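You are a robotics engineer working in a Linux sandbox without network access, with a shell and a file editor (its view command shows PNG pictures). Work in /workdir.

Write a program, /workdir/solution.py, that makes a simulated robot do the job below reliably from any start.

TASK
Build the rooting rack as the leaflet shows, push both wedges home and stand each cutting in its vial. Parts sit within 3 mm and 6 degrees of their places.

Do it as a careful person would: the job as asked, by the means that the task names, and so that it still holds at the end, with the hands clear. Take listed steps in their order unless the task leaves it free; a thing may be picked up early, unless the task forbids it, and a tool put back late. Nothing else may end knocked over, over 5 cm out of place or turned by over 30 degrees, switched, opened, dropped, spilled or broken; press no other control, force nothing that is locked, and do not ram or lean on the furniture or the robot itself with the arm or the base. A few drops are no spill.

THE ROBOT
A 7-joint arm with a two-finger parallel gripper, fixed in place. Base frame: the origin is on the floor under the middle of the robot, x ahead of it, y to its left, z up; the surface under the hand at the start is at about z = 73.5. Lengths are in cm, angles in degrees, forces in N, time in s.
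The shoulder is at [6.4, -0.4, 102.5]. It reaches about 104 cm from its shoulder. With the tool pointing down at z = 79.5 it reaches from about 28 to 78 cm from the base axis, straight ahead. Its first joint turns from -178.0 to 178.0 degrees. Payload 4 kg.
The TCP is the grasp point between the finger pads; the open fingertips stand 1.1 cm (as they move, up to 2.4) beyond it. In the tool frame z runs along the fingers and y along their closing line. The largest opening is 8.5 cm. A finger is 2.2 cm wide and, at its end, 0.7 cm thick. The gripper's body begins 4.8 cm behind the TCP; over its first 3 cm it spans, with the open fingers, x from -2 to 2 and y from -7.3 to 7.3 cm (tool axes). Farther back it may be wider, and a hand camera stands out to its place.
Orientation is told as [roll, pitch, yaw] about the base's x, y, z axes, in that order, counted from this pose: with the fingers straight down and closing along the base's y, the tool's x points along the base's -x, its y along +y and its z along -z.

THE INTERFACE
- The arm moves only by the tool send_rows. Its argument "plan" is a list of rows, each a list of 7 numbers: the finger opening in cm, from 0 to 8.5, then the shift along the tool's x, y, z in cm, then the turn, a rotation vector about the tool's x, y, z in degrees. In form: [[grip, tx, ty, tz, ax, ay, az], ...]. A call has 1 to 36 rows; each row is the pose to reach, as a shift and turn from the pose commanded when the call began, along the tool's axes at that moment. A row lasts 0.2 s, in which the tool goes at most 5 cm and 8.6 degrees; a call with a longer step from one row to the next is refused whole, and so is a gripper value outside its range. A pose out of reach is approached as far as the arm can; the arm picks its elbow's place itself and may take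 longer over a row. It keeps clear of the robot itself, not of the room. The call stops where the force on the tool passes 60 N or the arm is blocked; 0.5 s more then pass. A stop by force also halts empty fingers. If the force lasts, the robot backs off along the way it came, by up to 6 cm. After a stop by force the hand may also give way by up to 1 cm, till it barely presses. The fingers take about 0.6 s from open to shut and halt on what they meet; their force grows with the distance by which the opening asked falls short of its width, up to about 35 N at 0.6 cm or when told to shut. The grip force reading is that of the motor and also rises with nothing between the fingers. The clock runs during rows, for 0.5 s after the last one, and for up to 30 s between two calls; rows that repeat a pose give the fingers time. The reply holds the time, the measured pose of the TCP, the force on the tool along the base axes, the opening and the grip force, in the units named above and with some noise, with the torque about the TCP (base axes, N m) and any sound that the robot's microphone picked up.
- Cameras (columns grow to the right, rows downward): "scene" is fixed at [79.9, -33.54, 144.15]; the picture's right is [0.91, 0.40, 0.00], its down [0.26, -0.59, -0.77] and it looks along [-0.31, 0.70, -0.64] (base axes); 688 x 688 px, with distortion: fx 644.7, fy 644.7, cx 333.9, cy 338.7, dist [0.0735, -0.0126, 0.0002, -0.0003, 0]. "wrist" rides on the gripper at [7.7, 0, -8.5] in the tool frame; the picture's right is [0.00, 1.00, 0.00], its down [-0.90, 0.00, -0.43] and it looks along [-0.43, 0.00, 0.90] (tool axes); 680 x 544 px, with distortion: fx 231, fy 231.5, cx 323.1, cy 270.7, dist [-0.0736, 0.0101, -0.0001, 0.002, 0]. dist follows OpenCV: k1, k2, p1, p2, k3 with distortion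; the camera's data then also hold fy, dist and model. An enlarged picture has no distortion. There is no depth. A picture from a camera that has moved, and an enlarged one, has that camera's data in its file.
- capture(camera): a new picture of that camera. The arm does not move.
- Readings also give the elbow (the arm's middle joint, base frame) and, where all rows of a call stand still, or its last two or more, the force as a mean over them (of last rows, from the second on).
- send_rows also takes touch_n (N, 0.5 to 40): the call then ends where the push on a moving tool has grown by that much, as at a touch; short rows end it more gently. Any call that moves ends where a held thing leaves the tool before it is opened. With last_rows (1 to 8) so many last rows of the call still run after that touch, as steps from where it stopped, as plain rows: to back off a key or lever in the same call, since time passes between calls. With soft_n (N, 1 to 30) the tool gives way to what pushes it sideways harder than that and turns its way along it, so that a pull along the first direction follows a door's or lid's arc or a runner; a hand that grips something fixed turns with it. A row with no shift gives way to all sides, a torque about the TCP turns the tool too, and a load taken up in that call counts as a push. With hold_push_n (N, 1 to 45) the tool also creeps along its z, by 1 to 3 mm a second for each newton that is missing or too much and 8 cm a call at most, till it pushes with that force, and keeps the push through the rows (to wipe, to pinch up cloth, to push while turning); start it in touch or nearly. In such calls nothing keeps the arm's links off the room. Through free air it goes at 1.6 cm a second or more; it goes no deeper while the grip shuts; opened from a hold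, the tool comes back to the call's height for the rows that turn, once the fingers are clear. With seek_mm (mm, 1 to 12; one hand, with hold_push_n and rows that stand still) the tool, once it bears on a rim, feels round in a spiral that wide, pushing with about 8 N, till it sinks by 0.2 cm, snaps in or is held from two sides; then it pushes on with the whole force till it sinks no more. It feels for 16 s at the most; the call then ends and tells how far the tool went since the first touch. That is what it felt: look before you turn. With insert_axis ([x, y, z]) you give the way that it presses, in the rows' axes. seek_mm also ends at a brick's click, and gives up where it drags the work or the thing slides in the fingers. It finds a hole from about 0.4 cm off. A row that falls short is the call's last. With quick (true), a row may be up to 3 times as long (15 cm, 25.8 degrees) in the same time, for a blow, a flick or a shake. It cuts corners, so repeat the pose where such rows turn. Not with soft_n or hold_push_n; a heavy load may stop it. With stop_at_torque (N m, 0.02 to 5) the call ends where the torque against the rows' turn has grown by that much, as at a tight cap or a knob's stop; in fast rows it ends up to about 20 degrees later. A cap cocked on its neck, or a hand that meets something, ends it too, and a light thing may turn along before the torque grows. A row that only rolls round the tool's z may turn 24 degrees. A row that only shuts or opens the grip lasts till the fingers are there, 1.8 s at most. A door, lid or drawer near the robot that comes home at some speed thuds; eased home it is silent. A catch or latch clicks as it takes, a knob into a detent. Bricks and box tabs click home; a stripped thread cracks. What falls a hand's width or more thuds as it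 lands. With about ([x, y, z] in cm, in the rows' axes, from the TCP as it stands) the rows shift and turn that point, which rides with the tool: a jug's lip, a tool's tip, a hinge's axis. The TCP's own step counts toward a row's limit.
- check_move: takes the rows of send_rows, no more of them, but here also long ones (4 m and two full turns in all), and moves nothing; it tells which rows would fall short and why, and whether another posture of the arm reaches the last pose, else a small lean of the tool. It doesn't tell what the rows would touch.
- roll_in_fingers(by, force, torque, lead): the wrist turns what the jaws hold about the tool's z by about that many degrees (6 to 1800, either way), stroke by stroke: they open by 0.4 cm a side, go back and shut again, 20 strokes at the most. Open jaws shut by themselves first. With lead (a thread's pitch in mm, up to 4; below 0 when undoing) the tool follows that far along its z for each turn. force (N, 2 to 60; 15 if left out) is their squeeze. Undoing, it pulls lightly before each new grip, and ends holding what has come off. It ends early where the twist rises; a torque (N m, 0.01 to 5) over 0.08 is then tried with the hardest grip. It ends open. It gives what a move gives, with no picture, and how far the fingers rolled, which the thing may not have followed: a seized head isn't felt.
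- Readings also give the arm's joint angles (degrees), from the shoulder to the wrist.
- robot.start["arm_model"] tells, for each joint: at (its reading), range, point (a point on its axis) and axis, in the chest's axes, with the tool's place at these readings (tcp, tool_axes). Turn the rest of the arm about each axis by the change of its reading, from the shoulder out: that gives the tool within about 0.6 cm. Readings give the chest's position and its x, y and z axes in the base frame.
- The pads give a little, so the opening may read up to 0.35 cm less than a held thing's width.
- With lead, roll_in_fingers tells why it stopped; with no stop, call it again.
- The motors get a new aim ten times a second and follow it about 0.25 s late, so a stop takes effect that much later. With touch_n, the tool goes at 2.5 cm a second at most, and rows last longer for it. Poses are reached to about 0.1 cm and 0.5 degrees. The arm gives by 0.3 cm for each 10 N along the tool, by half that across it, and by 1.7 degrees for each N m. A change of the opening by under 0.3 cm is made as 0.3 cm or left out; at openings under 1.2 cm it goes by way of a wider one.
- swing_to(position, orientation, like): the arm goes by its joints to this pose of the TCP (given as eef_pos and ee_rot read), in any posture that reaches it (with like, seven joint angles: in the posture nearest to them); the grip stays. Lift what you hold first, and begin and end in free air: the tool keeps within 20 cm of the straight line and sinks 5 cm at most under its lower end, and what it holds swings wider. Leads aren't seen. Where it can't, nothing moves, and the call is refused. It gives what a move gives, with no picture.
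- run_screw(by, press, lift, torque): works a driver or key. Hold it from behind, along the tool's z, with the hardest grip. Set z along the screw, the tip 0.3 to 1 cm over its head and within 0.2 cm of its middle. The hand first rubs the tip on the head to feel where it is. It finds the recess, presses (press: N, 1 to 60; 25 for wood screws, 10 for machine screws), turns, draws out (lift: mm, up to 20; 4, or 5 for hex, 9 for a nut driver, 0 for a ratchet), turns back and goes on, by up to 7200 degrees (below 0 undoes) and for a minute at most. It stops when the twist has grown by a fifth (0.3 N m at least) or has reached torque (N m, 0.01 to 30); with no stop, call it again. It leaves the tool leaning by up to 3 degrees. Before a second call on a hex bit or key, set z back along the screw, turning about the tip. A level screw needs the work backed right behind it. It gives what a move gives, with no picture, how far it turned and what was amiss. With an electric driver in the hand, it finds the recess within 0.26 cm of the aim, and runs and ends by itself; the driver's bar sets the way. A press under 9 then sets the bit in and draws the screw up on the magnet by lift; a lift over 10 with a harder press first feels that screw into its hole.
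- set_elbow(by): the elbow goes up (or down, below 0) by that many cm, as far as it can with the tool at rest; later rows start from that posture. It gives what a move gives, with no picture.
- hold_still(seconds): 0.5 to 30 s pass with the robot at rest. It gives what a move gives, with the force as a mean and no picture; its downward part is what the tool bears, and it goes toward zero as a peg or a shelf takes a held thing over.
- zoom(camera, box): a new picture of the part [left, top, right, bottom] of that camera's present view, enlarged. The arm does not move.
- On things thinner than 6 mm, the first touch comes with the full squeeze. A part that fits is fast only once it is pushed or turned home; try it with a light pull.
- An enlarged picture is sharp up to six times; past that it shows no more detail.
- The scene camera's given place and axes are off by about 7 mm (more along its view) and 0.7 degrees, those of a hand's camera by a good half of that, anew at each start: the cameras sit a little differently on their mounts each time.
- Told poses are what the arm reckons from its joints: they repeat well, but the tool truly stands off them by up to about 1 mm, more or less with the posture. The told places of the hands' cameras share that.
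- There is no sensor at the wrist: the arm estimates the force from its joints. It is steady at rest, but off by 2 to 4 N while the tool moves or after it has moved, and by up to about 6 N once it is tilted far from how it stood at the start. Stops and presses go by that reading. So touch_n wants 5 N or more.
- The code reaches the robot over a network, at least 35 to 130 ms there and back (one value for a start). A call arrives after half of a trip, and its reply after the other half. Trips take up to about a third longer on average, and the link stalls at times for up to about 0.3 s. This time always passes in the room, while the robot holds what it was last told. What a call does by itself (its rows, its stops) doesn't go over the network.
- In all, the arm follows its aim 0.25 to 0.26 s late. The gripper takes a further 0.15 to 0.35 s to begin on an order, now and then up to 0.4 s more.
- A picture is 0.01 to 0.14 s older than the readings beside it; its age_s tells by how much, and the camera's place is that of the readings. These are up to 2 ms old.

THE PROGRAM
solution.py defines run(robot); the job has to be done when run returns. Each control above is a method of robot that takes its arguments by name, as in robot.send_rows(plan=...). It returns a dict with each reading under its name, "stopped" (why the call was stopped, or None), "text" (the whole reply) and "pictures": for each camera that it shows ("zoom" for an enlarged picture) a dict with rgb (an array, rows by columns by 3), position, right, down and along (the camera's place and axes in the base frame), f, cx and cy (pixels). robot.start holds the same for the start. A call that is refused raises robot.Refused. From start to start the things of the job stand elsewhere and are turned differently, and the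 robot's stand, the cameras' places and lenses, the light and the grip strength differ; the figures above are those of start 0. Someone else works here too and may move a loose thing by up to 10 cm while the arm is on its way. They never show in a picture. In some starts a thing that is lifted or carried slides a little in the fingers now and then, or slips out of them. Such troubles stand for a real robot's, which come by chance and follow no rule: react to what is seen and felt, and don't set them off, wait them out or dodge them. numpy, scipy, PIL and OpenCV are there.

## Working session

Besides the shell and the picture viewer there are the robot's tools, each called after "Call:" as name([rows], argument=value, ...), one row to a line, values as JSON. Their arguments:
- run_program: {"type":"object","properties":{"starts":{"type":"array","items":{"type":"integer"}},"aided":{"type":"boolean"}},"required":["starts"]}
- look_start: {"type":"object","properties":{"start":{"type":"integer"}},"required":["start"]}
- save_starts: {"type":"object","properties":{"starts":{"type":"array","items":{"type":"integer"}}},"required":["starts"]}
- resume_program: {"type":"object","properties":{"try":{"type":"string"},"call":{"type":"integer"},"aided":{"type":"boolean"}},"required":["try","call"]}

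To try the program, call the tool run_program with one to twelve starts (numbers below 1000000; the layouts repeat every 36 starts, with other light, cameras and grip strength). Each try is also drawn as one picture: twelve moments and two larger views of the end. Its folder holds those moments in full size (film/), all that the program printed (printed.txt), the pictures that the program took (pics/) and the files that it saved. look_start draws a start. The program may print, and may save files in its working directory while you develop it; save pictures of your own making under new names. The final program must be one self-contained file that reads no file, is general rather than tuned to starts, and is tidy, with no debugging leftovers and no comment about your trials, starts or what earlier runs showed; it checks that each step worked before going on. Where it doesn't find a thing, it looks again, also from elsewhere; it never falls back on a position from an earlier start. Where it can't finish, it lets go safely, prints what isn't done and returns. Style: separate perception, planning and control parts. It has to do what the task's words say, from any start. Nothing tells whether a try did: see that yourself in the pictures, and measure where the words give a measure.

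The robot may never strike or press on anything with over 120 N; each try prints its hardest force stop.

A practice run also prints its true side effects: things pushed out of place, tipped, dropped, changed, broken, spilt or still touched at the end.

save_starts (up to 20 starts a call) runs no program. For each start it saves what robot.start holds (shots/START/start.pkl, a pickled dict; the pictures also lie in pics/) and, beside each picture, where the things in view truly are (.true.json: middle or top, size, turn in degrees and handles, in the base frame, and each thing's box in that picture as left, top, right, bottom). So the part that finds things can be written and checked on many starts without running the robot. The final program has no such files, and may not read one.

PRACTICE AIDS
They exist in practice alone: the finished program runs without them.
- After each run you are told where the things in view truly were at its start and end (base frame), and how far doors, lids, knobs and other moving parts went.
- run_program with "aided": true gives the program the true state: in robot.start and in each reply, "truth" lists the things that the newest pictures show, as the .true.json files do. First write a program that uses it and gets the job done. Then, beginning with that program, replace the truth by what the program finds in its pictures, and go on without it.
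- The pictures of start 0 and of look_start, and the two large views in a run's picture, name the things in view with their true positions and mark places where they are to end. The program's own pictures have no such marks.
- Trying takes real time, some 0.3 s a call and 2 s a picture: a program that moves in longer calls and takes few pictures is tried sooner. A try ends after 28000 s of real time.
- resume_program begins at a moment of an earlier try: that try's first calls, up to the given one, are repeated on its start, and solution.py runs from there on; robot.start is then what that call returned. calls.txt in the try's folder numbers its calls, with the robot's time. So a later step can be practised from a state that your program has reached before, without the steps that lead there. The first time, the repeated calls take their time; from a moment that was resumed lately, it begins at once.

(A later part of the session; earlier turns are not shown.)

```bash
cd /workdir; cat src/20_fitting.py src/24_finding.py
```

```text
# ==================================================================================================
# Perception: pictures and edge fitting
# ==================================================================================================

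class View:
    """A picture with its camera, and the hand as it stood then."""

    def __init__(self, picture, camera, reading):
        self.rgb = np.asarray(picture["rgb"], np.float32)
        self.size = np.array(self.rgb.shape[1::-1])
        self.focal = np.array([picture["f"], picture.get("fy", picture["f"])])
        self.centre = np.array([picture["cx"], picture["cy"]]) - 0.5
        self.distortion = picture.get("dist", np.zeros(5))
        axes = Rotation.from_matrix(np.c_[picture["right"], picture["down"], picture["along"]])
        self.told = rigid(axes.as_matrix(), picture["position"]), told_tool(reading)
        self.name, self.opening = camera, round(reading["grip_width"], 1)
        self.camera, self.tool = self.told

    def locate(self, board, mount_error):
        """Puts the view into the board frame."""
        self.camera, self.tool = inv(board) @ self.told[0] @ mount_error, inv(board) @ self.told[1]
        return self

    def silhouette(self, solids):
        mask = np.zeros(self.rgb.shape[:2], np.uint8)
        for solid in solids:
            local = apply(inv(self.camera), solid.skin(1.5))
            local = local[(local[:, 2] > 1) & (norm(local[:, :2], axis=1) < 2.3 * local[:, 2])]
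            if len(local):
                cv2.fillConvexPoly(mask, cv2.convexHull(np.int32(np.rint(self.pixels(local)))), 1)
        return mask

    @property
    def eye(self):
        return self.camera[:3, 3]

    def pixels(self, local):
        """Where points given in the camera's axes appear."""
        k1, k2, p1, p2, k3 = self.distortion
        xy = np.clip(local[..., :2] / np.maximum(local[..., 2:], 1e-3), -2.5, 2.5)
        x, y = xy[..., 0], xy[..., 1]
        r2 = x * x + y * y
        radial = 1 + r2 * (k1 + r2 * (k2 + r2 * k3))
        return np.stack([x * radial + 2 * p1 * x * y + p2 * (r2 + 2 * x * x),
                         y * radial + 2 * p2 * x * y + p1 * (r2 + 2 * y * y)],
                        -1) * self.focal + self.centre

    def project(self, points):
        return self.pixels(apply(inv(self.camera), points))

    def shows(self, points, hiders=()):
        """Which points lie inside the picture, and neither behind the hand nor behind a hider."""
        local = apply(inv(self.camera), points)
        uv = self.pixels(local)
        seen = (local[..., 2] > 2) & (uv > 3).all(-1) & (uv < self.size - 4).all(-1)
        hand = hand_solids(self.opening)
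        if self.name == "wrist":  # it sees all that is between the fingers, and not its own housing
            hand = hand_solids(self.opening + 0.4)[:-4]
        for solid in [*(solid.swollen(0.08) for solid in moved(hand, self.tool)), *hiders]:
            seen[seen] = ~solid.hides(self.eye, points[seen])
        return seen


def told_tool(reading):
    rotation = Rotation.from_euler("xyz", reading["ee_rot"], degrees=True).as_matrix()
    return rigid(rotation @ FINGERS_DOWN, reading["eef_pos"])


def sample(image, uv):
    """The image's values at the given pixels."""
    flat = np.asarray(uv, np.float32).reshape(-1, 2)
    padded = np.resize(flat, (-(-len(flat) // 1024), 1024, 2))
    values = cv2.remap(image, padded, None, cv2.INTER_LINEAR, borderMode=cv2.BORDER_REPLICATE)
    return values.reshape(padded.size // 2, -1)[:len(flat)].reshape(uv.shape[:-1] + image.shape[2:])


def visible_pieces(view, shape, pose, hiders=()):
    """The pieces of a shape's edges that a view shows in full."""
    pieces = shape.pieces(apply(inv(pose), view.eye))
    probes = apply(pose, pieces[:, ::3])
    seen = view.shows(probes, [*hiders, *moved(shape.opaque, pose)]).all(1)
    ends = view.project(probes)
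    return pieces[seen & (norm(ends[:, 0] - ends[:, -1], axis=1) > 1.5)]


REACH = 40      # samples to either side of a model edge
CONTRAST = 7.0  # grey levels of an edge that is just plain to see


def scan_edges(view, curves, x, spread):
    """Looks for the picture's edges across each model piece.

    Gives how each piece moves with the parameters and, for each place across it, where the nearest
    edge is and how plain; all in samples, whose size in pixels comes last.
    """
    uv = view.pixels(curves(x))
    normal = unit(np.gradient(uv, axis=1)[..., ::-1] * (1, -1))
    rate = np.stack([((view.pixels(curves(x + step)) - uv) * normal).sum(-1).mean(1) / 1e-3
                     for step in 1e-3 * np.eye(len(x))], 1)
    size = np.maximum(0.6, 2.5 * norm(rate * spread, axis=1) / REACH)
    across = size[:, None, None] * np.arange(-REACH, REACH + 1)
    profile = sample(view.rgb, uv[:, :, None] + normal[:, :, None] * across[..., None]).mean(1)
    slope = 3.0 * norm(ndimage.gaussian_filter1d(profile, 1.5, axis=1, order=1), axis=2)
    before, after = np.roll(slope, 1, 1), np.roll(slope, -1, 1)
    peak = ((slope > before) & (slope >= after) & (slope > 0.5 * CONTRAST)
            & (slope > 0.3 * ndimage.maximum_filter1d(slope, 11, axis=1)))
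    peak[:, [0, -1]], slope[:, [0, -1]] = True, 0
    place = np.arange(-REACH, REACH + 1) + np.clip(
        0.5 * (before - after) / (before - 2 * slope + after - 1e-9), -0.5, 0.5)
    nearest = tuple(ndimage.distance_transform_edt(~peak, (1e3, 1), False, True))
    plain = slope ** 2 / (slope ** 2 + CONTRAST ** 2)
    return rate / size[:, None], place[nearest], plain[nearest], size


def align(sightings, spread, guesses=120, rounds=3, trust=3.0):
    """Finds the parameters that lay model edges on the pictures' edges.

    A sighting is a view and a function from the parameters to edge pieces in that camera's axes.
    The parameters are expected within about their spread of zero; the more trust in that, the less
    they follow weak evidence. Gives them, and the share of the pieces that an edge supports.
    """
    spread, random = np.asarray(spread, float), np.random.default_rng(0)
    x, support = np.zeros(len(spread)), 0.0
    for narrow in 0.3 ** np.arange(rounds):
        scans = [scan_edges(view, curves, x, spread * narrow)
                 for view, curves in sightings]
        rate, place, plain, _ = (np.concatenate(column) for column in zip(*scans))
        rows, prior = np.arange(len(rate)), np.diag(trust / spread ** 2)
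        moments = (rate[:, :, None] * rate[:, None, :]).reshape(len(rate), -1)
        steps = random.normal(size=(guesses if narrow == 1 else 12, len(x))) * spread * narrow
        steps[0] = 0
        for width in (7, 5, 4, 3, 2, 1.6, 1.6, 1.6):
            offset = steps @ rate.T
            at = np.clip(np.rint(offset).astype(int) + REACH, 0, 2 * REACH)
            miss = place[rows, at] - offset
            weight = plain[rows, at] * np.exp(-0.5 * (miss / width) ** 2)
            stiffness = (weight @ moments).reshape(-1, len(x), len(x)) + prior
            pull = (weight * miss) @ rate - (x + steps) @ prior
            steps += np.linalg.solve(stiffness, pull[..., None])[..., 0]
        best = np.argmax(weight.sum(1) - 0.5 * (((x + steps) / spread) ** 2).sum(1))
        x, support = x + steps[best], weight[best].mean()
    return x, support


def fit_pose(views, shape, pose, spread, hiders=(), axes=None, **search):
    """Refines a shape's pose; gives it with its support, which is NaN if too little is in view.

    The spread is the expected error along and about the axes of the pose `axes`, which by default
    is the shape's own. A zero holds that freedom still.
    """
    axes, spread = pose if axes is None else axes, np.asarray(spread, float)
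    free = np.eye(6)[spread > 0]

    def posed(x):
        return axes @ twist(x @ free) @ inv(axes) @ pose

    def sighting(view, pieces):
        return view, lambda x: apply(inv(view.camera) @ posed(x), pieces)

    shown = [(view, visible_pieces(view, shape, pose, hiders)) for view in views]
    sightings = [sighting(view, pieces) for view, pieces in shown if len(pieces)]
    if sum(len(pieces) for _, pieces in shown) < 8:
        return pose, np.nan
    x, support = align(sightings, spread[spread > 0], **search)
    return posed(x), support


def best_fit(fits):
    """The first of several (pose, support), unless a later one is clearly better."""
    return max(enumerate(fits), key=lambda fit: np.nan_to_num(fit[1][1]) - 0.06 * bool(fit[0]))[1]


# ==================================================================================================
# Perception: finding loose parts
# ==================================================================================================

# Ranges of log(green / red), log(blue / green) and log(brightness), all relative to the board.
PALETTE = {"purple": ((-0.8, -0.08), (0.24, 2), (-2, 1)),
           "green": ((0.22, 2), (-2, -0.12), (-2, 1)),
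           "red": ((-3, -0.52), (-0.2, 1), (-2, 1)),
           "yellow": ((-0.16, 0.12), (-3, -0.42), (-1, 1)),
           "wood": ((-0.42, -0.14), (-0.6, -0.13), (-0.8, 1)),
           "walnut": ((-0.45, -0.12), (-0.17, 0.18), (-2, -0.12)),
           "slate": ((-0.14, 0.04), (0.06, 0.26), (-2, -0.2))}
BOARD_TILES = [box((x - 0.2, x + 11.2), (y - 0.2, y + 11), (-0.1, 0))
               for x in range(*BOARD_X, 11) for y in np.linspace(*BOARD_Y, 3, endpoint=False)]
LEVELS, CELL = (0.4, 1.0, 1.6, 4.0, 7.0, 10.0), 0.4


def board_colour(views):
    ground = ground_grid(BOARD_X, BOARD_Y, 0, 1.5).reshape(-1, 3)
    return np.median(np.vstack([sample(view.rgb, view.project(ground))[
        view.shows(ground, LANDMARKS.solids)] for view in views]), 0)


def colour_map(view, colour, reference):
    """How much each pixel is of the colour, from 0 to 1."""
    light = np.log((cv2.GaussianBlur(view.rgb, (0, 0), 0.7) + 4) / (reference + 4), dtype=np.float32)
    hues = light[..., 1] - light[..., 0], light[..., 2] - light[..., 1], light.max(2)
    if colour == "glass":  # a streak that is greener than what lies behind it
        behind = cv2.morphologyEx(hues[0], cv2.MORPH_OPEN, np.ones((51, 51)))
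        board = view.silhouette(BOARD_TILES) > view.silhouette([BASE.solids[0].swollen(-0.1)])
        behind[board] = np.maximum(behind[board], 0)
        return np.clip((hues[0] - behind - 0.03) / 0.05, 0, 1) * (hues[0] < 0.3) * (hues[1] > -0.2)
    inside = [np.minimum(hue - low, high - hue) for hue, (low, high) in zip(hues, PALETTE[colour])]
    share = np.clip(0.5 + np.min(inside, 0) / 0.06, 0, 1)
    return np.maximum(share, hues[2] < -1.1) if colour == "walnut" else share  # black in the shade


def ground_height(points):
    return np.where(box(BOARD_X, BOARD_Y, span(99)).distance(points) < 0, 0.0, TABLE_Z)


class Finder:
    """Finds parts in several views: their colours vote for places, their edges settle the pose."""

    def __init__(self, views, reference, hiders):
        self.views, self.reference = views, reference
        self.tall = [solid for solid in hiders if solid.pose[2, 3] > 2]
        self.ground = ground_grid((-56, 56), (-28, 36), 0, CELL)
        self.ground[..., 2] = ground_height(self.ground)
        self.maps, self.sights, self.layers = {}, {}, {}

    def colour_maps(self, colour):
        if colour not in self.maps:
            self.maps[colour] = [colour_map(view, colour, self.reference) for view in self.views]
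        return self.maps[colour]

    def layer(self, colour, level):
        """For each place at a height over the ground, the share of views that show the colour."""
        points = self.ground + level * Z
        if level not in self.sights:
            self.sights[level] = [
                (view.project(points),
                 view.shows(points, self.tall) * np.maximum(0, unit(view.eye - points)[..., 2]))
                for view in self.views]
        if (colour, level) not in self.layers:
            pixels, weights = zip(*self.sights[level])
            votes = sum(weight * sample(image, uv)
                        for image, uv, weight in zip(self.colour_maps(colour), pixels, weights))
            self.layers[colour, level] = np.float32(votes / (sum(weights) + 0.2))
        return self.layers[colour, level]

    def votes(self, kind, rest, taken):
        """How well the colours agree with the kind resting like this, at each place."""
        reach = CELL * np.ceil((np.abs(apply(rest, kind.shape.skin)[:, :2]).max() + 1.5) / CELL)
        patch, shares = ground_grid(span(reach), span(reach), 0, CELL), []
        for colour, solids in kind.colours:
            depth = np.stack([distance_from(moved(solids, rest), patch + z * Z) for z in LEVELS])
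            inside = depth < 0
            around = (depth > 0.4) & (depth < 1.2) & inside.any((1, 2), keepdims=True)
            kernels = np.float32(inside / inside.sum() - 0.7 * around / around.sum())
            shares.append(sum(cv2.filter2D(self.layer(colour, z) * ~taken(z), -1, kernel)
                              for z, kernel in zip(LEVELS, kernels) if kernel.any()))
        return np.prod(np.maximum(shares, 0), 0) ** (1 / len(shares))

    def guesses(self, kind, solids):
        """The poses with most votes, in room that the solids leave free."""
        @lru_cache
        def taken(level):
            points = (self.ground + level * Z).reshape(-1, 1, 3)
            return clearance(points, solids, 0.3).reshape(self.ground.shape[:2]) < 0.2

        best = []
        for rest in kind.rests:
            found, alike = [], kind.turns == 0 and rest[2, 2] > 0.9
            for yaw in [0] if alike else range(0, 360, 12):
                votes = self.votes(kind, turn(Z, yaw) @ rest, taken)
                for _ in range(5 if alike else 1):
                    at = np.unravel_index(np.argmax(votes), votes.shape)
                    found.append((votes[at], shift(self.ground[at]) @ turn(Z, yaw) @ rest))
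                    votes[norm(self.ground - self.ground[at], axis=2) < 1.2] = 0
            best += sorted(found, key=lambda guess: -guess[0])[:12 // len(kind.rests)]
        return [guess for guess in best if guess[0] > 0.06]

    def find(self, kind, solids, hiders):
        """The likeliest pose of one more part of the kind, and how sure that is."""
        best = None, 0.0
        for votes, pose in self.guesses(kind, solids):
            pose, support = settle_pose(self.views, kind, pose, 0.35, 6, hiders)
            if support * votes ** 0.25 > best[1]:
                best = pose, support * votes ** 0.25
        return best

    def near(self, kind, pose, hiders):
        """The same for a part that may be close to a given pose, resting or not."""
        spread = 0.3, 0.3, 0.3, 4, 4, 4 if kind.turns else 0
        pose, support = fit_pose(self.views, kind.shape, pose, spread, hiders)
        share = colour_share(self.views, Part(kind, pose), self.reference, hiders)
        return pose, support * (0.6 if share < 0.1 else 1)

    def discount(self, colour, solids):
        """Keeps what is known to be there from voting for something else."""
        for view, image in zip(self.views, self.colour_maps(colour)):
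            image[view.silhouette([solid.swollen(0.2) for solid in solids]) > 0] *= 0.3
        self.layers = {key: layer for key, layer in self.layers.items() if key[0] != colour}


def settle_pose(views, kind, pose, reach, yaw, hiders):
    """Fits a resting part that is expected within a reach and a yaw of the given pose."""
    (height, tilt), axis = kind.slack, pose[:3, 2]
    upright = abs(axis[2]) > 0.9
    axes = frame((pose @ kind.shape.solids[0].pose)[:3, 3], Z, pose[:3, 0] if upright else axis)
    spread = np.array([reach, reach, height, tilt, tilt, yaw], float)
    if kind.turns == 0:
        spread[5 if upright else 3] = 0
    pose, support = fit_pose(views, kind.shape, pose, spread, hiders, axes, guesses=40)
    body = apply(pose, kind.shape.solids[0].skin(0.3))
    sunk = ground_height(body.mean(0)) - body[:, 2].min()
    if height and sunk > 0.05:  # a single camera judges distance poorly
        spread[2] = 0
        return fit_pose(views, kind.shape, shift(sunk * Z) @ pose, spread, hiders, axes, guesses=40)
    return pose, support


def right_way_round(views, pose, hiders):
    """How much better the ends of a vial fit than they would the other way round."""
    as_is, reversed_ = (
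        fit_pose(views, VIAL_ENDS, way, (0.08, 0.08, 0.15, 0.4, 0.4, 0), hiders, way @ shift(5.5 * Z))[1]
        for way in (pose, pose @ END_FOR_END))
    return np.nan_to_num(as_is - reversed_)


def held_pose(views, shape, expected, pads, hiders):
    """Fits a gripped part, which may have slid along the pads and swung about their closing line."""
    def fit(pose, reach, swing, **search):
        return fit_pose(views, shape, pose, (reach, 0.1, reach, 0.3, swing, 0.3), hiders, pads,
                        **search)

    def refined(pose):
        pose, support = fit(pose, 0.12, 1, trust=100)
        count = sum(len(visible_pieces(view, shape, pose, hiders)) for view in views)
        return np.nan_to_num(support - 0.28) * count, support, pose

    best = refined(expected)
    needed = 3 + 1.25 * max(best[0], 0)   # the less plausible a pose, the more it has to show
    for swing, slide, aside in itertools.product((0, -15, 15, -30, 30, -48, 48), (0, 0.8, 1.6),
                                                 (0, -0.7, 0.7)):
        if swing and (aside or best[1] > 0.62):
            continue
        start = pads @ shift(aside, 0, slide) @ turn(Y, swing) @ inv(pads) @ expected
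        other = refined(fit(start, 0.5, 8, trust=15, guesses=300)[0])
        away = norm(apply(other[2], shape.skin) - apply(expected, shape.skin), axis=1).max()
        slid = (other[2] @ inv(expected) @ pads - pads)[:3, 3]  # things slide downwards
        astray = max(0, norm(slid[:2]) - 0.3) + max(0, slid[2] - 0.15)
        merit = other[0] - gap(other[2], expected)[1] / 8 - 8 * astray
        if merit > needed and away > 0.3:
            best, needed = other, merit
    return best[2], best[1]


def colour_share(views, part, reference, hiders):
    """How much of the place where a part should be shows its colour; NaN if that is out of view."""
    colour, solids = part.kind.colours[0]
    points = apply(part.pose, np.vstack([solid.swollen(-0.5 * solid.half).skin(0.4) for solid in solids]))
    shares = np.concatenate([sample(colour_map(view, colour, reference), view.project(points))[
        view.shows(points, hiders)] for view in views])
    return shares.mean() if len(shares) > 0.6 * len(points) else np.nan
```

```bash
cd /workdir; cat src/50_scout.py; cat src/12_kinds.py
```

```text
# ==================================================================================================
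# Perception with the arm's help: keeping track of the bench
# ==================================================================================================

# Where the hand stands, to which side of it the camera is, and how far the fingers lean.
SURVEY = [((20, -11, 22), 180, 12), ((-8, -11, 23), 180, 20), ((-39, -9, 22), 180, 5),
          ((-30, -8, 22), 90, -10), ((0, -5, 22), 90, -62), ((0, -8, 22), 90, -10),
          ((31, -8, 20), 90, -10), ((38, -9, 20), 0, 5), ((8, -11, 23), 0, 20), ((-22, -9, 22), 0, 12)]
FAR_SIDE = [((x, 8, 22), 90, -25) for x in span(34)]
UNSEEN_LEAFLET = box(span(50), (0, 40), (-1, 0)).moved(shift(0, 10, 0) @ LEAFLET_LEAN)


class Scout:
    """Takes pictures and brings the bench up to date with them."""

    def __init__(self, arm, bench):
        self.arm, self.bench, self.searches = arm, bench, 0
        self.elusive = set()    # parts that seemed gone, and turned out not to be

    def tour(self, stops, solids):
        """Wrist views from those of the stops that the arm can get to."""
        arm, views = self.arm, []
        arm.grip(8.5)
        skin = hand_skin(arm.opening)
        for stop in stops if arm.joints[6] > 0 else stops[::-1]:
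            with suppress(Hindered):
                arm.travel(lookout(arm.kinematics, leaning(*stop), skin, solids), skin, solids)
                views.append(arm.look())
        return views

    def get_bearings(self):
        """Locates the board and calibrates both cameras; gives the wrist views that did it."""
        arm = self.arm
        views = [arm.view(picture, camera) for camera, picture in arm.robot.start["pictures"].items()]
        for _ in range(3):
            arm.set_board(np.eye(4))
            arm.set_board(guess_board([arm.locate(view) for view in views]))
            afar = self.sight([shift(x, -7, 0)[:3, 3] + span(np.array([13, 12, 0]))
                               for x in (-24, 0, 24)], "scene")
            tour = self.tour(SURVEY, [BLANKET.swollen(2.0), UNSEEN_LEAFLET])
            board, _ = fit_pose(tour, LANDMARKS, np.eye(4), (1.2, 1.2, 0.4, 0, 0, 1.2))
            arm.set_board(arm.board @ board)
            board, mount, support = calibrate([arm.locate(view) for view in tour])
            if support > 0.6:
                arm.set_board(arm.board @ board)
                arm.mount_errors.update(wrist=mount, scene=scene_mount([*map(arm.locate, afar)]))
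                return [*map(arm.locate, tour)]
            views += [*tour, afar[0]]
        raise GiveUp("the work board was not found")

    def survey(self):
        """Finds board, leaflet and parts; gives the order of the cuttings on the leaflet."""
        bench, views = self.bench, self.get_bearings()
        bench.reference = board_colour(views)
        bench.leaflet, _ = find_leaflet(views, bench.reference)
        self.find_lost(views)
        for distance in (0, 4, -4):
            order = read_leaflet(views, bench.leaflet)
            if order:
                return order
            x, y, _ = bench.leaflet[:3, 3]
            views += self.tour([((x + distance, y - 12, 17), 90, -55)], bench.obstacles())
        raise GiveUp("the leaflet could not be read")

    def find_lost(self, views):
        """Looks in the views for every part whose whereabouts are unknown."""
        bench = self.bench
        finder = Finder(views, bench.reference, bench.hiders())
        finder.discount("glass", moved(LEAFLET.solids, bench.leaflet))
        for part in bench.parts:
            finder.discount(part.kind.colours[0][0], part.solids)
        behind_leaflet = box(span(22), (-1, 40), (-2, 30)).moved(
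            frame(bench.leaflet[:3, 3], Z, bench.leaflet[:3, 0]))
        for part in bench.lost():
            hiders = bench.hiders()
            solids = [behind_leaflet, *OFF_TABLE, *hiders,
                      *(solid for other in bench.parts for solid in other.solids)]
            pose, sure = best_fit([finder.find(part.kind, solids, hiders),
                                   *(finder.near(part.kind, hint, hiders) for hint in part.hints)])
            if sure > 0.25:
                part.pose, part.evidence = pose, 0.02 if abs(pose[2, 2]) < 0.5 else 1.0
                finder.discount(part.kind.colours[0][0], part.solids)
                if part.hints and gap(pose, part.hints[0])[0] < 0.6:
                    self.elusive.add(part)

    def review(self, views, parts):
        """Checks that loose parts still show where they were; tells whether all do."""
        for part in parts:
            if colour_share(views, part, self.bench.reference, self.bench.hiders(part)) < 0.1:
                part.lose()
        return all(part.pose is not None for part in parts)

    def search(self, is_repeat):
        """Looks over the table again, each time from other places, and farther after a failure."""
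        self.searches += 1
        aside = 3 * heading(137 * self.searches) + self.searches % 3 * Z
        stops = [stop for stop in SURVEY if stop[2] > -45] + (FAR_SIDE if is_repeat else [])
        views = self.tour([(place + aside, *stance) for place, *stance in stops], self.bench.obstacles())
        self.review(views, self.bench.known())
        self.find_lost(views)

    def sight(self, regions, camera="wrist"):
        """A wide view, and an enlarged one of each set of points."""
        wide = self.arm.look(camera)
        return [wide, *(self.arm.zoom(wide, points) for points in regions)]

    def check_around(self, view, part):
        """Makes sure that nothing near the hand has been moved, maybe into its way."""
        near = [other for other in self.bench.known() if other not in {part, *self.elusive}
                and norm((other.points.mean(0) - self.arm.tool[:3, 3])[:2]) < 20]
        if not self.review([view], near):
            raise Setback("something close by is not where it was")

    def bears_out(self, views, part, pose, support):
        """Whether edges and colour agree, as far as they are in view, that the part is there."""
        if part in self.elusive:
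            return not support < 0.22
        share = colour_share(views, Part(part.kind, pose), self.bench.reference, self.bench.hiders(part))
        return not (support < 0.33 or share < 0.1)

    def mouth_known(self, views, part, pose):
        """The pose, but end for end if more has spoken for that in a vial that was found lying."""
        if part.kind is VIALS and part.evidence < 0.5:
            part.evidence += right_way_round(views, pose, self.bench.hiders(part))
            if part.evidence < 0:
                pose, part.evidence = pose @ END_FOR_END, -part.evidence
        return pose

    def confirm(self, part):
        """Takes a close look at a loose part and corrects its pose; gives the wide view."""
        views, hiders = self.sight([part.points]), self.bench.hiders(part)
        pose, support = best_fit(settle_pose(views, part.kind, part.pose, reach, yaw, hiders)
                                 for reach, yaw in ((0.3, 4), (0.1, 1), (1.0, 12)))
        pose = self.mouth_known(views[1:], part, pose)
        distance, angle = gap(pose, part.pose)
        if not self.bears_out(views, part, pose, support):
            part.lose()
            raise Setback(f"the {part.kind.name} is not where it was")
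        part.pose = pose
        if distance > 1.0 or angle > 15:
            raise Setback(f"the {part.kind.name} lies otherwise than it seemed")
        return views[0]

    def in_hand(self, views, move):
        """How the tool stands to the part between its fingers; None if that cannot be made out."""
        tool, part = self.arm.tool, move.part
        flattened = tool @ np.diag([1, self.arm.width / move.width if part.kind.is_soft else 1, 1, 1])
        pose, support = held_pose(views, part.kind.shape, flattened @ inv(move.grasp),
                                  tool @ shift(1.3 * Z), self.bench.hiders(part))
        if support < (0.15 if part in self.elusive else 0.26):
            return None
        return twist(untwist(inv(self.mouth_known(views[1:], part, pose)) @ flattened))

    def follow_rack(self, views, about, load):
        """Corrects the pose of the rack, which stands loose, if it has clearly shifted."""
        bench = self.bench
        by, support = best_fit(
            fit_pose(views, bench.rack_top(), np.eye(4), (reach, reach, 0, 0, 0, yaw),
                     bench.hiders() + load, about) for reach, yaw in ((0.15, 0.4), (0.8, 3)))
        distance, angle = gap(about, by @ about)
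        if support > 0.35 and (distance > 0.2 or angle > 0.5):
            bench.move_rack(by)

    def at_rack(self, seat, part, pose):
        """Views of a part at a seat from both cameras, each trued to the rack as it shows there."""
        bench, middle = self.bench, self.bench.base @ seat.pose
        load = [solid.swollen(0.1) for solid in moved(part.kind.shape.opaque, pose)]
        regions = [apply(middle, mouth + span(np.full(3, 3.5))) for mouth in seat.mouths]
        views = self.sight(regions) + self.sight(regions, "scene")[1:]
        self.follow_rack(views, middle, load)
        for view in views:
            across = frame(middle[:3, 3], np.mean(regions, (0, 1)) - view.eye, view.camera[:3, 0])
            seen, support = fit_pose([view], bench.rack_top(), np.eye(4), (0.1, 0.1, 0, 0, 0, 0),
                                     bench.hiders() + load, across)
            if support > 0.35:
                view.camera = inv(seen) @ view.camera
        return views

    def check_seated(self, seat, part, place):
        """Measures a part that should be at a place on the base."""
        bench = self.bench
        views = self.at_rack(seat, part, bench.base @ place)
        spread = np.array([0.08, 0.08, 0.08, 0.6, 0.6, 0.6 if part.kind.turns else 0])

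        def fit(pose, scale, **search):
            return fit_pose(views, part.kind.shape, pose, scale * spread, bench.hiders(part), **search)

        fits = [fit(bench.base @ place, scale, trust=100) for scale in (1, 7)]
        if part.kind is SLATES:  # it can come to rest on an end of its slot
            fits.append(fit(fit(bench.base @ place, 7, trust=5, guesses=400)[0], 1, trust=100))
        part.pose, support = best_fit(fits)
        if not self.bears_out(views, part, part.pose, support):
            part.lose()
        if part.pose is None or not seat.takes(bench.base, part.pose):
            raise Setback(f"the {part.kind.name} does not sit in its place")
@dataclass
class Pinch:
    """A place on a part where two opposite faces can be gripped."""
    centre: tuple
    across: np.ndarray
    width: float
    depths: tuple       # how far past the centre the fingertips may reach, best first
    cost: float = 0.0


@dataclass(eq=False)
class Kind:
    """A sort of part: its shape, its colours, how it comes to rest and where it can be held."""
    name: str
    shape: Shape
    colours: list       # (colour, the solids of that colour)
    rests: list         # poses on level ground, up to a shift and a turn about the vertical
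    pinches: list
    turns: int = 1      # so many turns about its own z axis look alike; 0 for any
    slack: tuple = 0, 0  # how far it strays from such a rest: height, tilt
    is_soft: bool = False


def lying(axis, angle, height):
    return shift(0, 0, height) @ turn(axis, angle)


def all_round(z, width, depths, cost=0.0):
    return [Pinch((0, 0, z), heading(angle), width, depths, cost) for angle in range(0, 180, 15)]


CHEEKS = Kind("cheek", CHEEK, [("wood", CHEEK.solids)], [lying(Y, 90, 0.6)],
              [Pinch((0, 0, 6.4), X, 1.2, (1.2,)), Pinch((0, 0, 7.8), Y, 3.2, (1.3, 0.5), 1.0),
               Pinch((0, 0, 5.0), Y, 5.4, (1.0, 0.3, -0.2), 1.5)], 2)
SLATES = Kind("slate", SLATE, [("slate", [SLATE.solids[0].swollen(0.2)])],
              [lying(X, -90, 0.25), lying(X, 90, 0.25)],
              [Pinch((x, 0, 3.0), Y, 0.5, (1.1,), 0.3 * abs(x)) for x in (0, -2, 2)])
RAILS = Kind("top rail", RAIL, [("wood", RAIL.solids)], [np.eye(4)],
             [Pinch((x, 0, 0.5), Y, 5.0, (0.9, 0.3), 0.4 * abs(x)) for x in (0, -2, 2)], 2)
WEDGES = Kind("wedge", WEDGE, [("walnut", WEDGE.solids)],
              [np.eye(4), lying(X, 90, 0.6), lying(X, -90, 0.6), lying(Y, -90, 2.2)],
              [Pinch((-1.75, 0, 1.2), Y, 1.2, (0.8, 0.4, 0.0)),
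               *(Pinch((x, 0, 0.6), Y, 1.2, (0.3, 0.0), 2.0) for x in (-1, 0, 1, 1.8)),
               Pinch((0, 0, 0.7), X, 4.4, (0.35, 0.0), 3.0),
               Pinch((-1.3, 0, 1), Z, 2.0, (0.2, -0.42), 2.0),
               Pinch((-1.0, 0, 1), Z, 2.0, (0.2, -0.2), 2.0)])
VIALS = Kind("vial", VIAL, [("glass", VIAL.solids)], [np.eye(4), lying(X, 90, VIAL_RADIUS)],
             all_round(9.8, 2.8, (1.1, 0.5)) + all_round(6.5, 2.8, (1.0, 0.5), 2.0), 0)
CUTTINGS = {
    colour: Kind(f"{colour} cutting", CUTTING, [(colour, LEAF_FAN), ("wood", CORK)],
                 [lying(X, 96, 1.55)],
                 all_round(1.3, 2.9, (0.7, 0.4))
                 + [Pinch((x, 0, 0.2), Z, 2.45, (-0.35,), 3.0 + abs(x)) for x in (0, -0.5, 0.5)],
                 0, (0.15, 8), True)
    for colour in ("purple", "green", "red", "yellow")}


@dataclass(eq=False)
class Part:
    kind: Kind
    pose: np.ndarray = None     # None while its whereabouts are unknown
    fitted: bool = False        # whether it is in its place in the rack
    hints: tuple = ()           # poses near which it may be, while it is lost
    evidence: float = 0.0       # how much speaks for it lying this way round and not the other

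    def lose(self):
        self.pose, self.hints = None, (self.pose,)

    @property
    def solids(self):
        return [] if self.pose is None else moved(self.kind.shape.solids, self.pose)

    @property
    def hiders(self):
        return [] if self.pose is None else moved(self.kind.shape.opaque, self.pose)

    @property
    def points(self):
        return apply(self.pose, self.kind.shape.skin)


@dataclass
class Seat:
    """A place in the rack."""
    name: str
    kind: Kind
    pose: np.ndarray
    entry: np.ndarray           # from where the part is let go back to where it starts to go in
    mouths: list                # the points to watch as it goes in, in the part's frame
    short: tuple = 0, 0, 0      # from its place to where it is let go, if it is pressed home after
    part: Part = None           # the part that sits in it

    def poses(self, base):
        count = self.kind.turns or 24
        return np.array([base @ self.pose @ turn(Z, 360 * k / count) for k in range(count)])

    def goals(self, base):
        return self.poses(base @ shift(self.short))

    def miss(self, base, pose):
        """How far the middle of a part at this pose is from its place, and how far it is turned."""
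        middle = self.kind.shape.skin.mean(0) * Z
        distance = norm(apply(pose, middle) - apply(base @ self.pose, middle))
        if self.kind.turns:
            return distance, min(gap(goal, pose)[1] for goal in self.poses(base))
        return distance, angle_between(pose[:3, 2], Z)

    def takes(self, base, pose):
        distance, angle = self.miss(base, pose)
        return distance < 0.35 + 1.35 * norm(self.short) and angle < 6


def rack_seats(leaf_order):
    """The rack's places in the leaflet's order."""
    sides = (("left", -1), ("right", 1))
    return [
        *(Seat(f"{name} cheek", CHEEKS, shift(side * MORTISE_X, 0, BASE_TOP), 1.15 * Z, [2 * Z])
          for name, side in sides),
        Seat("slate", SLATES, shift(0, SLOT_Y, SOCKET_FLOOR), (BASE_TOP - SOCKET_FLOOR) * Z, [2 * Z]),
        Seat("top rail", RAILS, shift(0, 0, RAIL_SEAT), 2.75 * Z,
             [x * X + 2 * Z for x in span(MORTISE_X)]),
        *(Seat(f"{name} wedge", WEDGES, shift(side * 14.0, 0, RAIL_TOP) @ turn(Z, 90 + 90 * side),
               0.9 * side * X, [-X], 1.7 * side * X) for name, side in sides),
        *(Seat(f"vial {k + 1}", VIALS, shift(x, 0, SOCKET_FLOOR), (RAIL_TOP - SOCKET_FLOOR) * Z,
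               [11 * Z]) for k, x in enumerate(SOCKETS_X)),
        *(Seat(f"{colour} cutting", CUTTINGS[colour], shift(x, 0, SOCKET_FLOOR + VIAL_LENGTH),
               4.8 * Z, [Z]) for colour, x in zip(leaf_order, SOCKETS_X))]


ABOVE_VIALS = 12.5  # the height at which the hand passes over everything loose
BLANKET = box(span(70), (-70, 32), (-5, ABOVE_VIALS - 2.8))
OFF_TABLE = [box(span(70), (-60, -26.2), span(30)), box((52, 70), span(60), span(30)),
             box((-70, -52), span(60), span(30))]


class Bench:
    """What is known of the things on the table."""

    GROUND = [box(BOARD_X, BOARD_Y, (-3, 0)), box(span(70), (-25, 70), (-5, TABLE_Z))]
    FENCE = [box(span(5), (-30, 70), (-5, 90)).moved(shift(x, 0, 0)) for x in span(74)]

    def __init__(self):
        self.base, self.leaflet, self.reference = np.eye(4), None, None
        self.parts = [*(Part(CHEEKS, rest) for rest in CHEEK_RESTS), Part(SLATES, SLATE_REST),
                      Part(RAILS, RAIL_REST), *map(Part, [WEDGES] * 2 + [VIALS] * 4),
                      *map(Part, CUTTINGS.values())]

    def loose(self, *kinds):
        return [part for part in self.parts if not part.fitted and (not kinds or part.kind in kinds)]

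    def known(self, *kinds):
        return [part for part in self.loose(*kinds) if part.pose is not None]

    def fitted(self, *kinds):
        return [part for part in self.parts if part.fitted and (not kinds or part.kind in kinds)]

    def lost(self):
        """The parts to look for, the plainest to see first."""
        return sorted((part for part in self.parts if part.pose is None),
                      key=lambda part: (part.kind is VIALS, part.kind is WEDGES))

    def accept(self, seat, part):
        part.pose = min(seat.poses(self.base), key=lambda pose: gap(pose, part.pose)[1])
        part.fitted, seat.part = True, part

    def rack(self, *without):
        return [*moved(BASE.solids, self.base),
                *(solid for part in self.fitted() if part not in without for solid in part.solids)]

    def rack_top(self):
        """The parts into which the next part goes, as one shape."""
        pieces = [(part.kind.shape, part.pose) for part in self.fitted(CHEEKS, RAILS, VIALS)]
        pieces += [] if self.fitted(RAILS) else [(BASE, self.base)]
        return Shape(np.vstack([apply(pose, shape.edges) for shape, pose in pieces]),
                     [solid for shape, pose in pieces for solid in moved(shape.opaque, pose)])

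    def move_rack(self, by):
        self.base = by @ self.base
        for part in self.fitted():
            part.pose = by @ part.pose

    def clutter(self, *without):
        """Everything else that stands about; glass, which topples, gets a wider berth."""
        return [*self.FENCE, *FIXTURES.solids, *moved(LEAFLET.solids, self.leaflet),
                *(solid.swollen(0.4 * (part.kind is VIALS)) for part in self.loose()
                  if part not in without for solid in part.solids)]

    def solids(self, *without):
        return [*self.GROUND, *self.rack(*without), *self.clutter(*without)]

    def obstacles(self, *without):
        """What a travelling hand avoids; loose things may have been moved to anywhere."""
        return [BLANKET, *self.solids(*without)]

    def hiders(self, *without):
        return [*moved(BASE.solids, self.base), *FIXTURES.solids,
                *(solid for part in self.parts if part not in without for solid in part.hiders)]
```

```bash
cd /workdir; cat src/60_job.py
```

```text
# ==================================================================================================
# Control: picking, placing and fitting
# ==================================================================================================

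TOUCH = 8.0     # N; a push that counts as a touch
SQUEEZE = 1.0   # by so much the opening asked falls short of the width of a hard part

# Where to aim after each miss: along the hand camera's line of sight, which it judges worst,
# and across it.
FEELERS = 0.12 * np.array([(0, 0), (0, 0), (1, 0), (-1, 0), (0, 1), (0, -1)])


def rocked(stroke):
    """Shifts along a stroke that go up and down through the play of a wedge in its slot.

    A wedge that rubs all the way drags the loose rack along.
    """
    rows = np.arange(29)
    heights = 0.1 * np.cos(np.pi * rows / 3) * np.minimum(1, (28 - rows) / 5)
    return np.outer(np.minimum(1, rows / 21), stroke) + np.outer(heights, Z)


def feed_path(entry):
    """The offsets from its goal that a part passes on its way into a seat."""
    length, out = norm(entry), unit(entry)
    to_go = [length + 0.3]
    if not out[2]:
        return to_go[0] * out + 0.05 * Z + rocked(-to_go[0] * out)
    while to_go[-1] > -0.08:
        is_free = 1.6 < to_go[-1] < length - 0.5
        to_go.append(max(-0.08, to_go[-1] - (0.4 if is_free else 0.12)))
    return np.outer(to_go, out)


class Hand:
    """Carries out transfers, checking each step by sight and touch."""

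    def __init__(self, arm, bench, scout, planner):
        self.arm, self.bench, self.scout, self.planner = arm, bench, scout, planner
        self.move = None            # the transfer whose part is in the fingers
        self.target = np.eye(4)     # the tool pose that the hand is making for

    @property
    def load(self):
        return [self.move.part] if self.move else []

    def points(self):
        """The hand and what it holds, in the tool frame."""
        held = [apply(inv(self.move.grasp), part.kind.shape.skin) for part in self.load]
        return np.vstack([hand_skin(round(self.arm.width, 1)), *held])

    def over(self, tool, posture):
        """The same pose, raised till hand and load are clear of everything loose, and its posture."""
        tool = shift(max(0, ABOVE_VIALS - apply(tool, self.points())[:, 2].min()) * Z) @ tool
        postures, reached = self.arm.kinematics.follow(tool[None], posture[None])
        return tool if reached[0] else self.arm.kinematics.forward(postures)[0][0], postures[0]

    def rise(self):
        self.arm.glide(self.over(self.arm.aim, self.arm.joints)[0], 3.0)

    def go_over(self, tool, posture, offset=0 * Z):
        self.target = tool
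        posture = self.over(shift(offset) @ tool, posture)[1]
        self.arm.travel(posture, self.points(), self.bench.obstacles(*self.load))

    def lower(self, tool):
        """Goes straight to a pose near things; nothing should be met on the way."""
        if self.arm.glide(tool, touch_n=TOUCH) or gap(self.arm.tool, tool)[0] > 0.5:
            raise Hindered("the hand was held up")

    def reach(self, part, grasp, width, posture):
        """Brings the hand to a pose given in a part's frame, looking at the part on the way."""
        def tool():
            if self.planner.room((part.pose @ grasp)[None], hand_sweep(width), [part])[0] < 0.06:
                raise Setback(f"no room for the fingers at the {part.kind.name}")
            return part.pose @ grasp

        self.arm.grip(width and width + PLAY)
        self.go_over(part.pose @ grasp, posture, 3.5 * Z)
        self.scout.check_around(self.scout.confirm(part), part)
        if self.arm.tool[2, 3] > tool()[2, 3] + 5:
            self.lower(shift(2.5 * Z) @ tool())
            self.scout.confirm(part)
        self.lower(tool())

    def nudge(self, push):
        arm, part = self.arm, push.part
        self.reach(part, push.tool, 0, push.posture)
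        arm.glide(shift(push.stroke) @ arm.aim, 0.3, touch_n=6)
        arm.glide(shift(-0.3 * unit(push.stroke)) @ arm.aim)
        part.pose = push.goal
        part.lose()
        self.rise()

    def pick(self, move):
        arm, part = self.arm, move.part
        self.reach(part, move.grasp, move.width, move.pick)
        if part.kind.is_soft:
            arm.grip_gently(move.width)
        else:
            arm.grip(max(0, move.width - SQUEEZE))
        if not (arm.feels_something and -0.3 < move.width - arm.width < 0.5 + 0.4 * part.kind.is_soft):
            arm.grip(move.width + PLAY)
            part.lose()
            raise Hindered(f"the {part.kind.name} was not gripped")
        self.move, arm.hold = move, "light" if part.kind.is_soft else "firm"
        part.lose()
        arm.glide(shift(1.5 * Z) @ arm.aim, 0.5)
        self.rise()

    def let_go(self):
        arm, move, self.move = self.arm, self.move, None
        arm.grip(move.width + PLAY)
        arm.glide(arm.aim @ shift(0, 0, -3), 1.0)

    def replan(self):
        """Finds a way on with the grasp that the hand has, or else a way of putting the load down."""
        self.move = self.planner.onward(self.move) or self.planner.retreat(self.move)

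    def give_back(self, reason):
        self.move = self.planner.retreat(self.move)
        raise Setback(f"the {self.move.part.kind.name} {reason}")

    def adopt(self, grasp):
        """Takes over the grasp as it was measured, and plans anew if the load has slid."""
        move = self.move
        if grasp is None:
            self.scout.elusive.add(move.part)
            if move.seat:
                self.give_back("cannot be made out in the fingers")
            return
        (distance, angle), move.grasp = gap(move.grasp, grasp), grasp
        if distance > 0.5 or angle > 4:
            self.replan()
            raise Setback(f"the {move.part.kind.name} has slid in the fingers")

    def seen_grasp(self):
        region = [apply(self.arm.tool @ inv(self.move.grasp), self.move.part.kind.shape.skin)]
        views = self.scout.sight(region) + self.scout.sight(region, "scene")[1:]
        return self.scout.in_hand(views, self.move)

    def has_load(self):
        """Whether the load is still in the fingers; a light hold is not always felt."""
        return self.arm.feels_something or self.arm.hold == "light" and self.seen_grasp() is not None

    def set_down(self):
        arm, move = self.arm, self.move
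        self.go_over(move.goal @ move.grasp, move.place)
        self.adopt(self.seen_grasp())
        self.lower(shift(2.0 * Z) @ move.goal @ move.grasp)
        arm.glide(move.goal @ move.grasp, 0.2, touch_n=6)
        self.let_go()
        move.part.pose = move.goal
        self.rise()

    def gauge(self, place):
        """Looks at the load at its seat; gives the grasp, the way to go and the line of sight."""
        arm, move = self.arm, self.move
        views = self.scout.at_rack(move.seat, move.part, arm.tool @ inv(move.grasp))
        grasp = self.scout.in_hand(views, move)
        pose = inv(self.bench.base) @ arm.tool @ inv(move.grasp if grasp is None else grasp)
        return grasp, (pose - place)[:3, 3] @ unit(move.seat.entry), views[0].eye - arm.tool[:3, 3]

    def feed(self, tools, pushes):
        """Follows tool poses till a touch; pushes on down from one that may only be a rub."""
        for _ in range(pushes):
            if not self.arm.trace(tools, touch_n=6):
                return
            below = [tool for tool in tools if tool[2, 3] < self.arm.tool[2, 3] - 0.05]
            if not 2 < len(below) < len(tools) - 1:
                return
            tools = below

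    def find_socket(self, place, grasp, to_go):
        """Swings a vial about its hole in the rail till its foot enters the socket.

        Drawn back through the rail, it would lift the frame off the base.
        """
        move, hole = self.move, (RAIL_SEAT + 0.5 - SOCKET_FLOOR) * Z
        for feeler in FEELERS[1:]:
            if to_go < 0.85 or grasp is None or gap(grasp, move.grasp)[1] > 8:
                return
            move.grasp = grasp
            swung = self.bench.base @ place @ twist([*hole, *15 * feeler, 0]) @ shift(-hole)
            self.feed([swung @ shift(offset) @ grasp for offset in feed_path(to_go * Z)], 3)
            grasp, to_go, _ = self.gauge(place)

    def slide_in(self, place):
        """Feeds the load into its seat, by sight and till a touch."""
        arm, move, entry = self.arm, self.move, self.move.seat.entry
        length, out = norm(entry), unit(entry)

        def tool_at(offset):
            return self.bench.base @ shift(offset) @ place @ move.grasp

        self.lower(tool_at(entry + 0.8 * out + 0.25 * Z))
        grasp, _, sight = self.gauge(place)
        across = unit(np.cross(out, sight))
        for feeler in FEELERS:
            self.adopt(grasp)
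            path = feed_path(entry) + feeler @ [np.cross(out, across), across]
            arm.glide(tool_at(path[0]), 0.5)
            self.feed([*map(tool_at, path[1:])], 4 if out[2] else 1)
            grasp, to_go, _ = self.gauge(place)
            if move.part.kind is VIALS and to_go < length - 0.9:
                return self.find_socket(place, grasp, to_go)
            if to_go < (0.45 if out[2] else 0.8):
                return
            back = self.bench.base[:3, :3] @ out * max(1.5, length + 0.8 - to_go)
            arm.trace([shift(offset) @ arm.aim for offset in rocked(back)])
            grasp, _, _ = self.gauge(place)
        self.give_back("would not go in")

    def fit(self):
        """Takes the load to its seat and lets go of it there."""
        move, seat, part = self.move, self.move.seat, self.move.part
        place = inv(self.bench.base) @ move.goal
        part.hints = part.hints[0], move.goal
        self.go_over(move.goal @ move.grasp, move.place, seat.entry + Z)
        self.adopt(self.seen_grasp())
        self.slide_in(place)
        self.let_go()
        self.scout.check_seated(seat, part, place)
        self.rise()

    def press_home(self, seat, part):
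        """Squeezes a started wedge and its cheek together, which leaves the rack where it is."""
        arm, bench, plan = self.arm, self.bench, self.planner.pressing(seat, part)
        if plan is None:
            raise Setback("no room for the fingers at the wedge")
        way = (part.pose - bench.base @ seat.pose)[:3, 3] * (1, 1, 0)
        arm.grip(LOCKED + norm(way) + PLAY)
        self.go_over(*plan)
        self.lower(shift(way / 2) @ plan[0])
        arm.glide(plan[0], 0.2)
        arm.grip(LOCKED - SQUEEZE)
        is_home = -0.4 < arm.width - LOCKED < 0.1
        arm.grip(LOCKED + PLAY)
        self.rise()
        self.scout.check_seated(seat, part, seat.pose)
        if not is_home:
            raise Setback("the wedge did not go home")

    def recover(self, setback=None):
        """Gets the hand back into free air after a setback, and steers clear of the same again."""
        with suppress(Setback):
            if self.move and not self.has_load():
                self.let_go()
            self.rise()
        if isinstance(setback, Hindered):
            self.planner.shunned.append(self.target)
            if self.move:
                self.replan()

    def withdraw(self):
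        """Puts down whatever is in the fingers, and takes the hand well up."""
        for _ in range(4):
            with suppress(Setback):
                self.recover()
                if self.move:
                    self.move = self.planner.retreat(self.move)
                    self.set_down()
                self.go_over(self.arm.aim, self.arm.joints, 8 * Z)
                return


# ==================================================================================================
# The job
# ==================================================================================================

ATTEMPTS = 16   # transfers and setbacks that one seat may take


class Job:
    def __init__(self, robot):
        self.arm, self.bench, self.seats = Arm(robot), Bench(), []
        self.scout = Scout(self.arm, self.bench)
        self.planner = Planner(self.arm, self.bench)
        self.hand = Hand(self.arm, self.bench, self.scout, self.planner)
        self.unfound = []   # what the last search did not turn up

    def begin(self, seat):
        """Takes up the part that has to move next, or pushes it free."""
        bench = self.bench
        if bench.lost() != self.unfound or not bench.known(seat.kind):
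            self.scout.search(is_repeat=bench.lost() == self.unfound)
            self.unfound = bench.lost()
        for part in bench.known(seat.kind):
            if seat.takes(bench.base, part.pose):
                if seat.kind is WEDGES:
                    self.hand.press_home(seat, part)
                return bench.accept(seat, part)
        move = self.planner.next_move(seat)
        if move is None:
            for part in bench.known(seat.kind):
                part.lose()
            raise Setback(f"no {seat.kind.name} is to be had")
        return self.hand.nudge(move) if isinstance(move, Nudge) else self.hand.pick(move)

    def step(self, seat):
        if not self.hand.move:
            self.begin(seat)
        if self.hand.move:
            self.hand.fit() if self.hand.move.seat else self.hand.set_down()

    def fill(self, seat):
        for _ in range(ATTEMPTS):
            try:
                self.step(seat)
            except Setback as setback:
                print(f"{seat.name}: {setback}")
                self.hand.recover(setback)
            if seat.part:
                return
        raise GiveUp(f"the {seat.name} could not be fitted")

    def build(self):
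        self.unfound = self.bench.lost()
        first_wedge, last_wedge = (seat for seat in self.seats if seat.kind is WEDGES)
        for seat in self.seats:
            self.fill(seat)
            if seat is last_wedge:  # the frame rocks till then, which eases the first one
                first_wedge.part.fitted, first_wedge.part = False, None
                self.fill(first_wedge)

    def run(self):
        try:
            self.seats = rack_seats(self.scout.survey())
            self.build()
        except (GiveUp, Setback, self.arm.robot.Refused) as reason:
            print(f"Giving up: {reason}.")
        finally:
            if self.seats:
                self.hand.withdraw()
        undone = [seat.name for seat in self.seats if not seat.part] if self.seats else ["everything"]
        print("Not done:", ", ".join(undone) or "nothing")


def run(robot):
    Job(robot).run()
```

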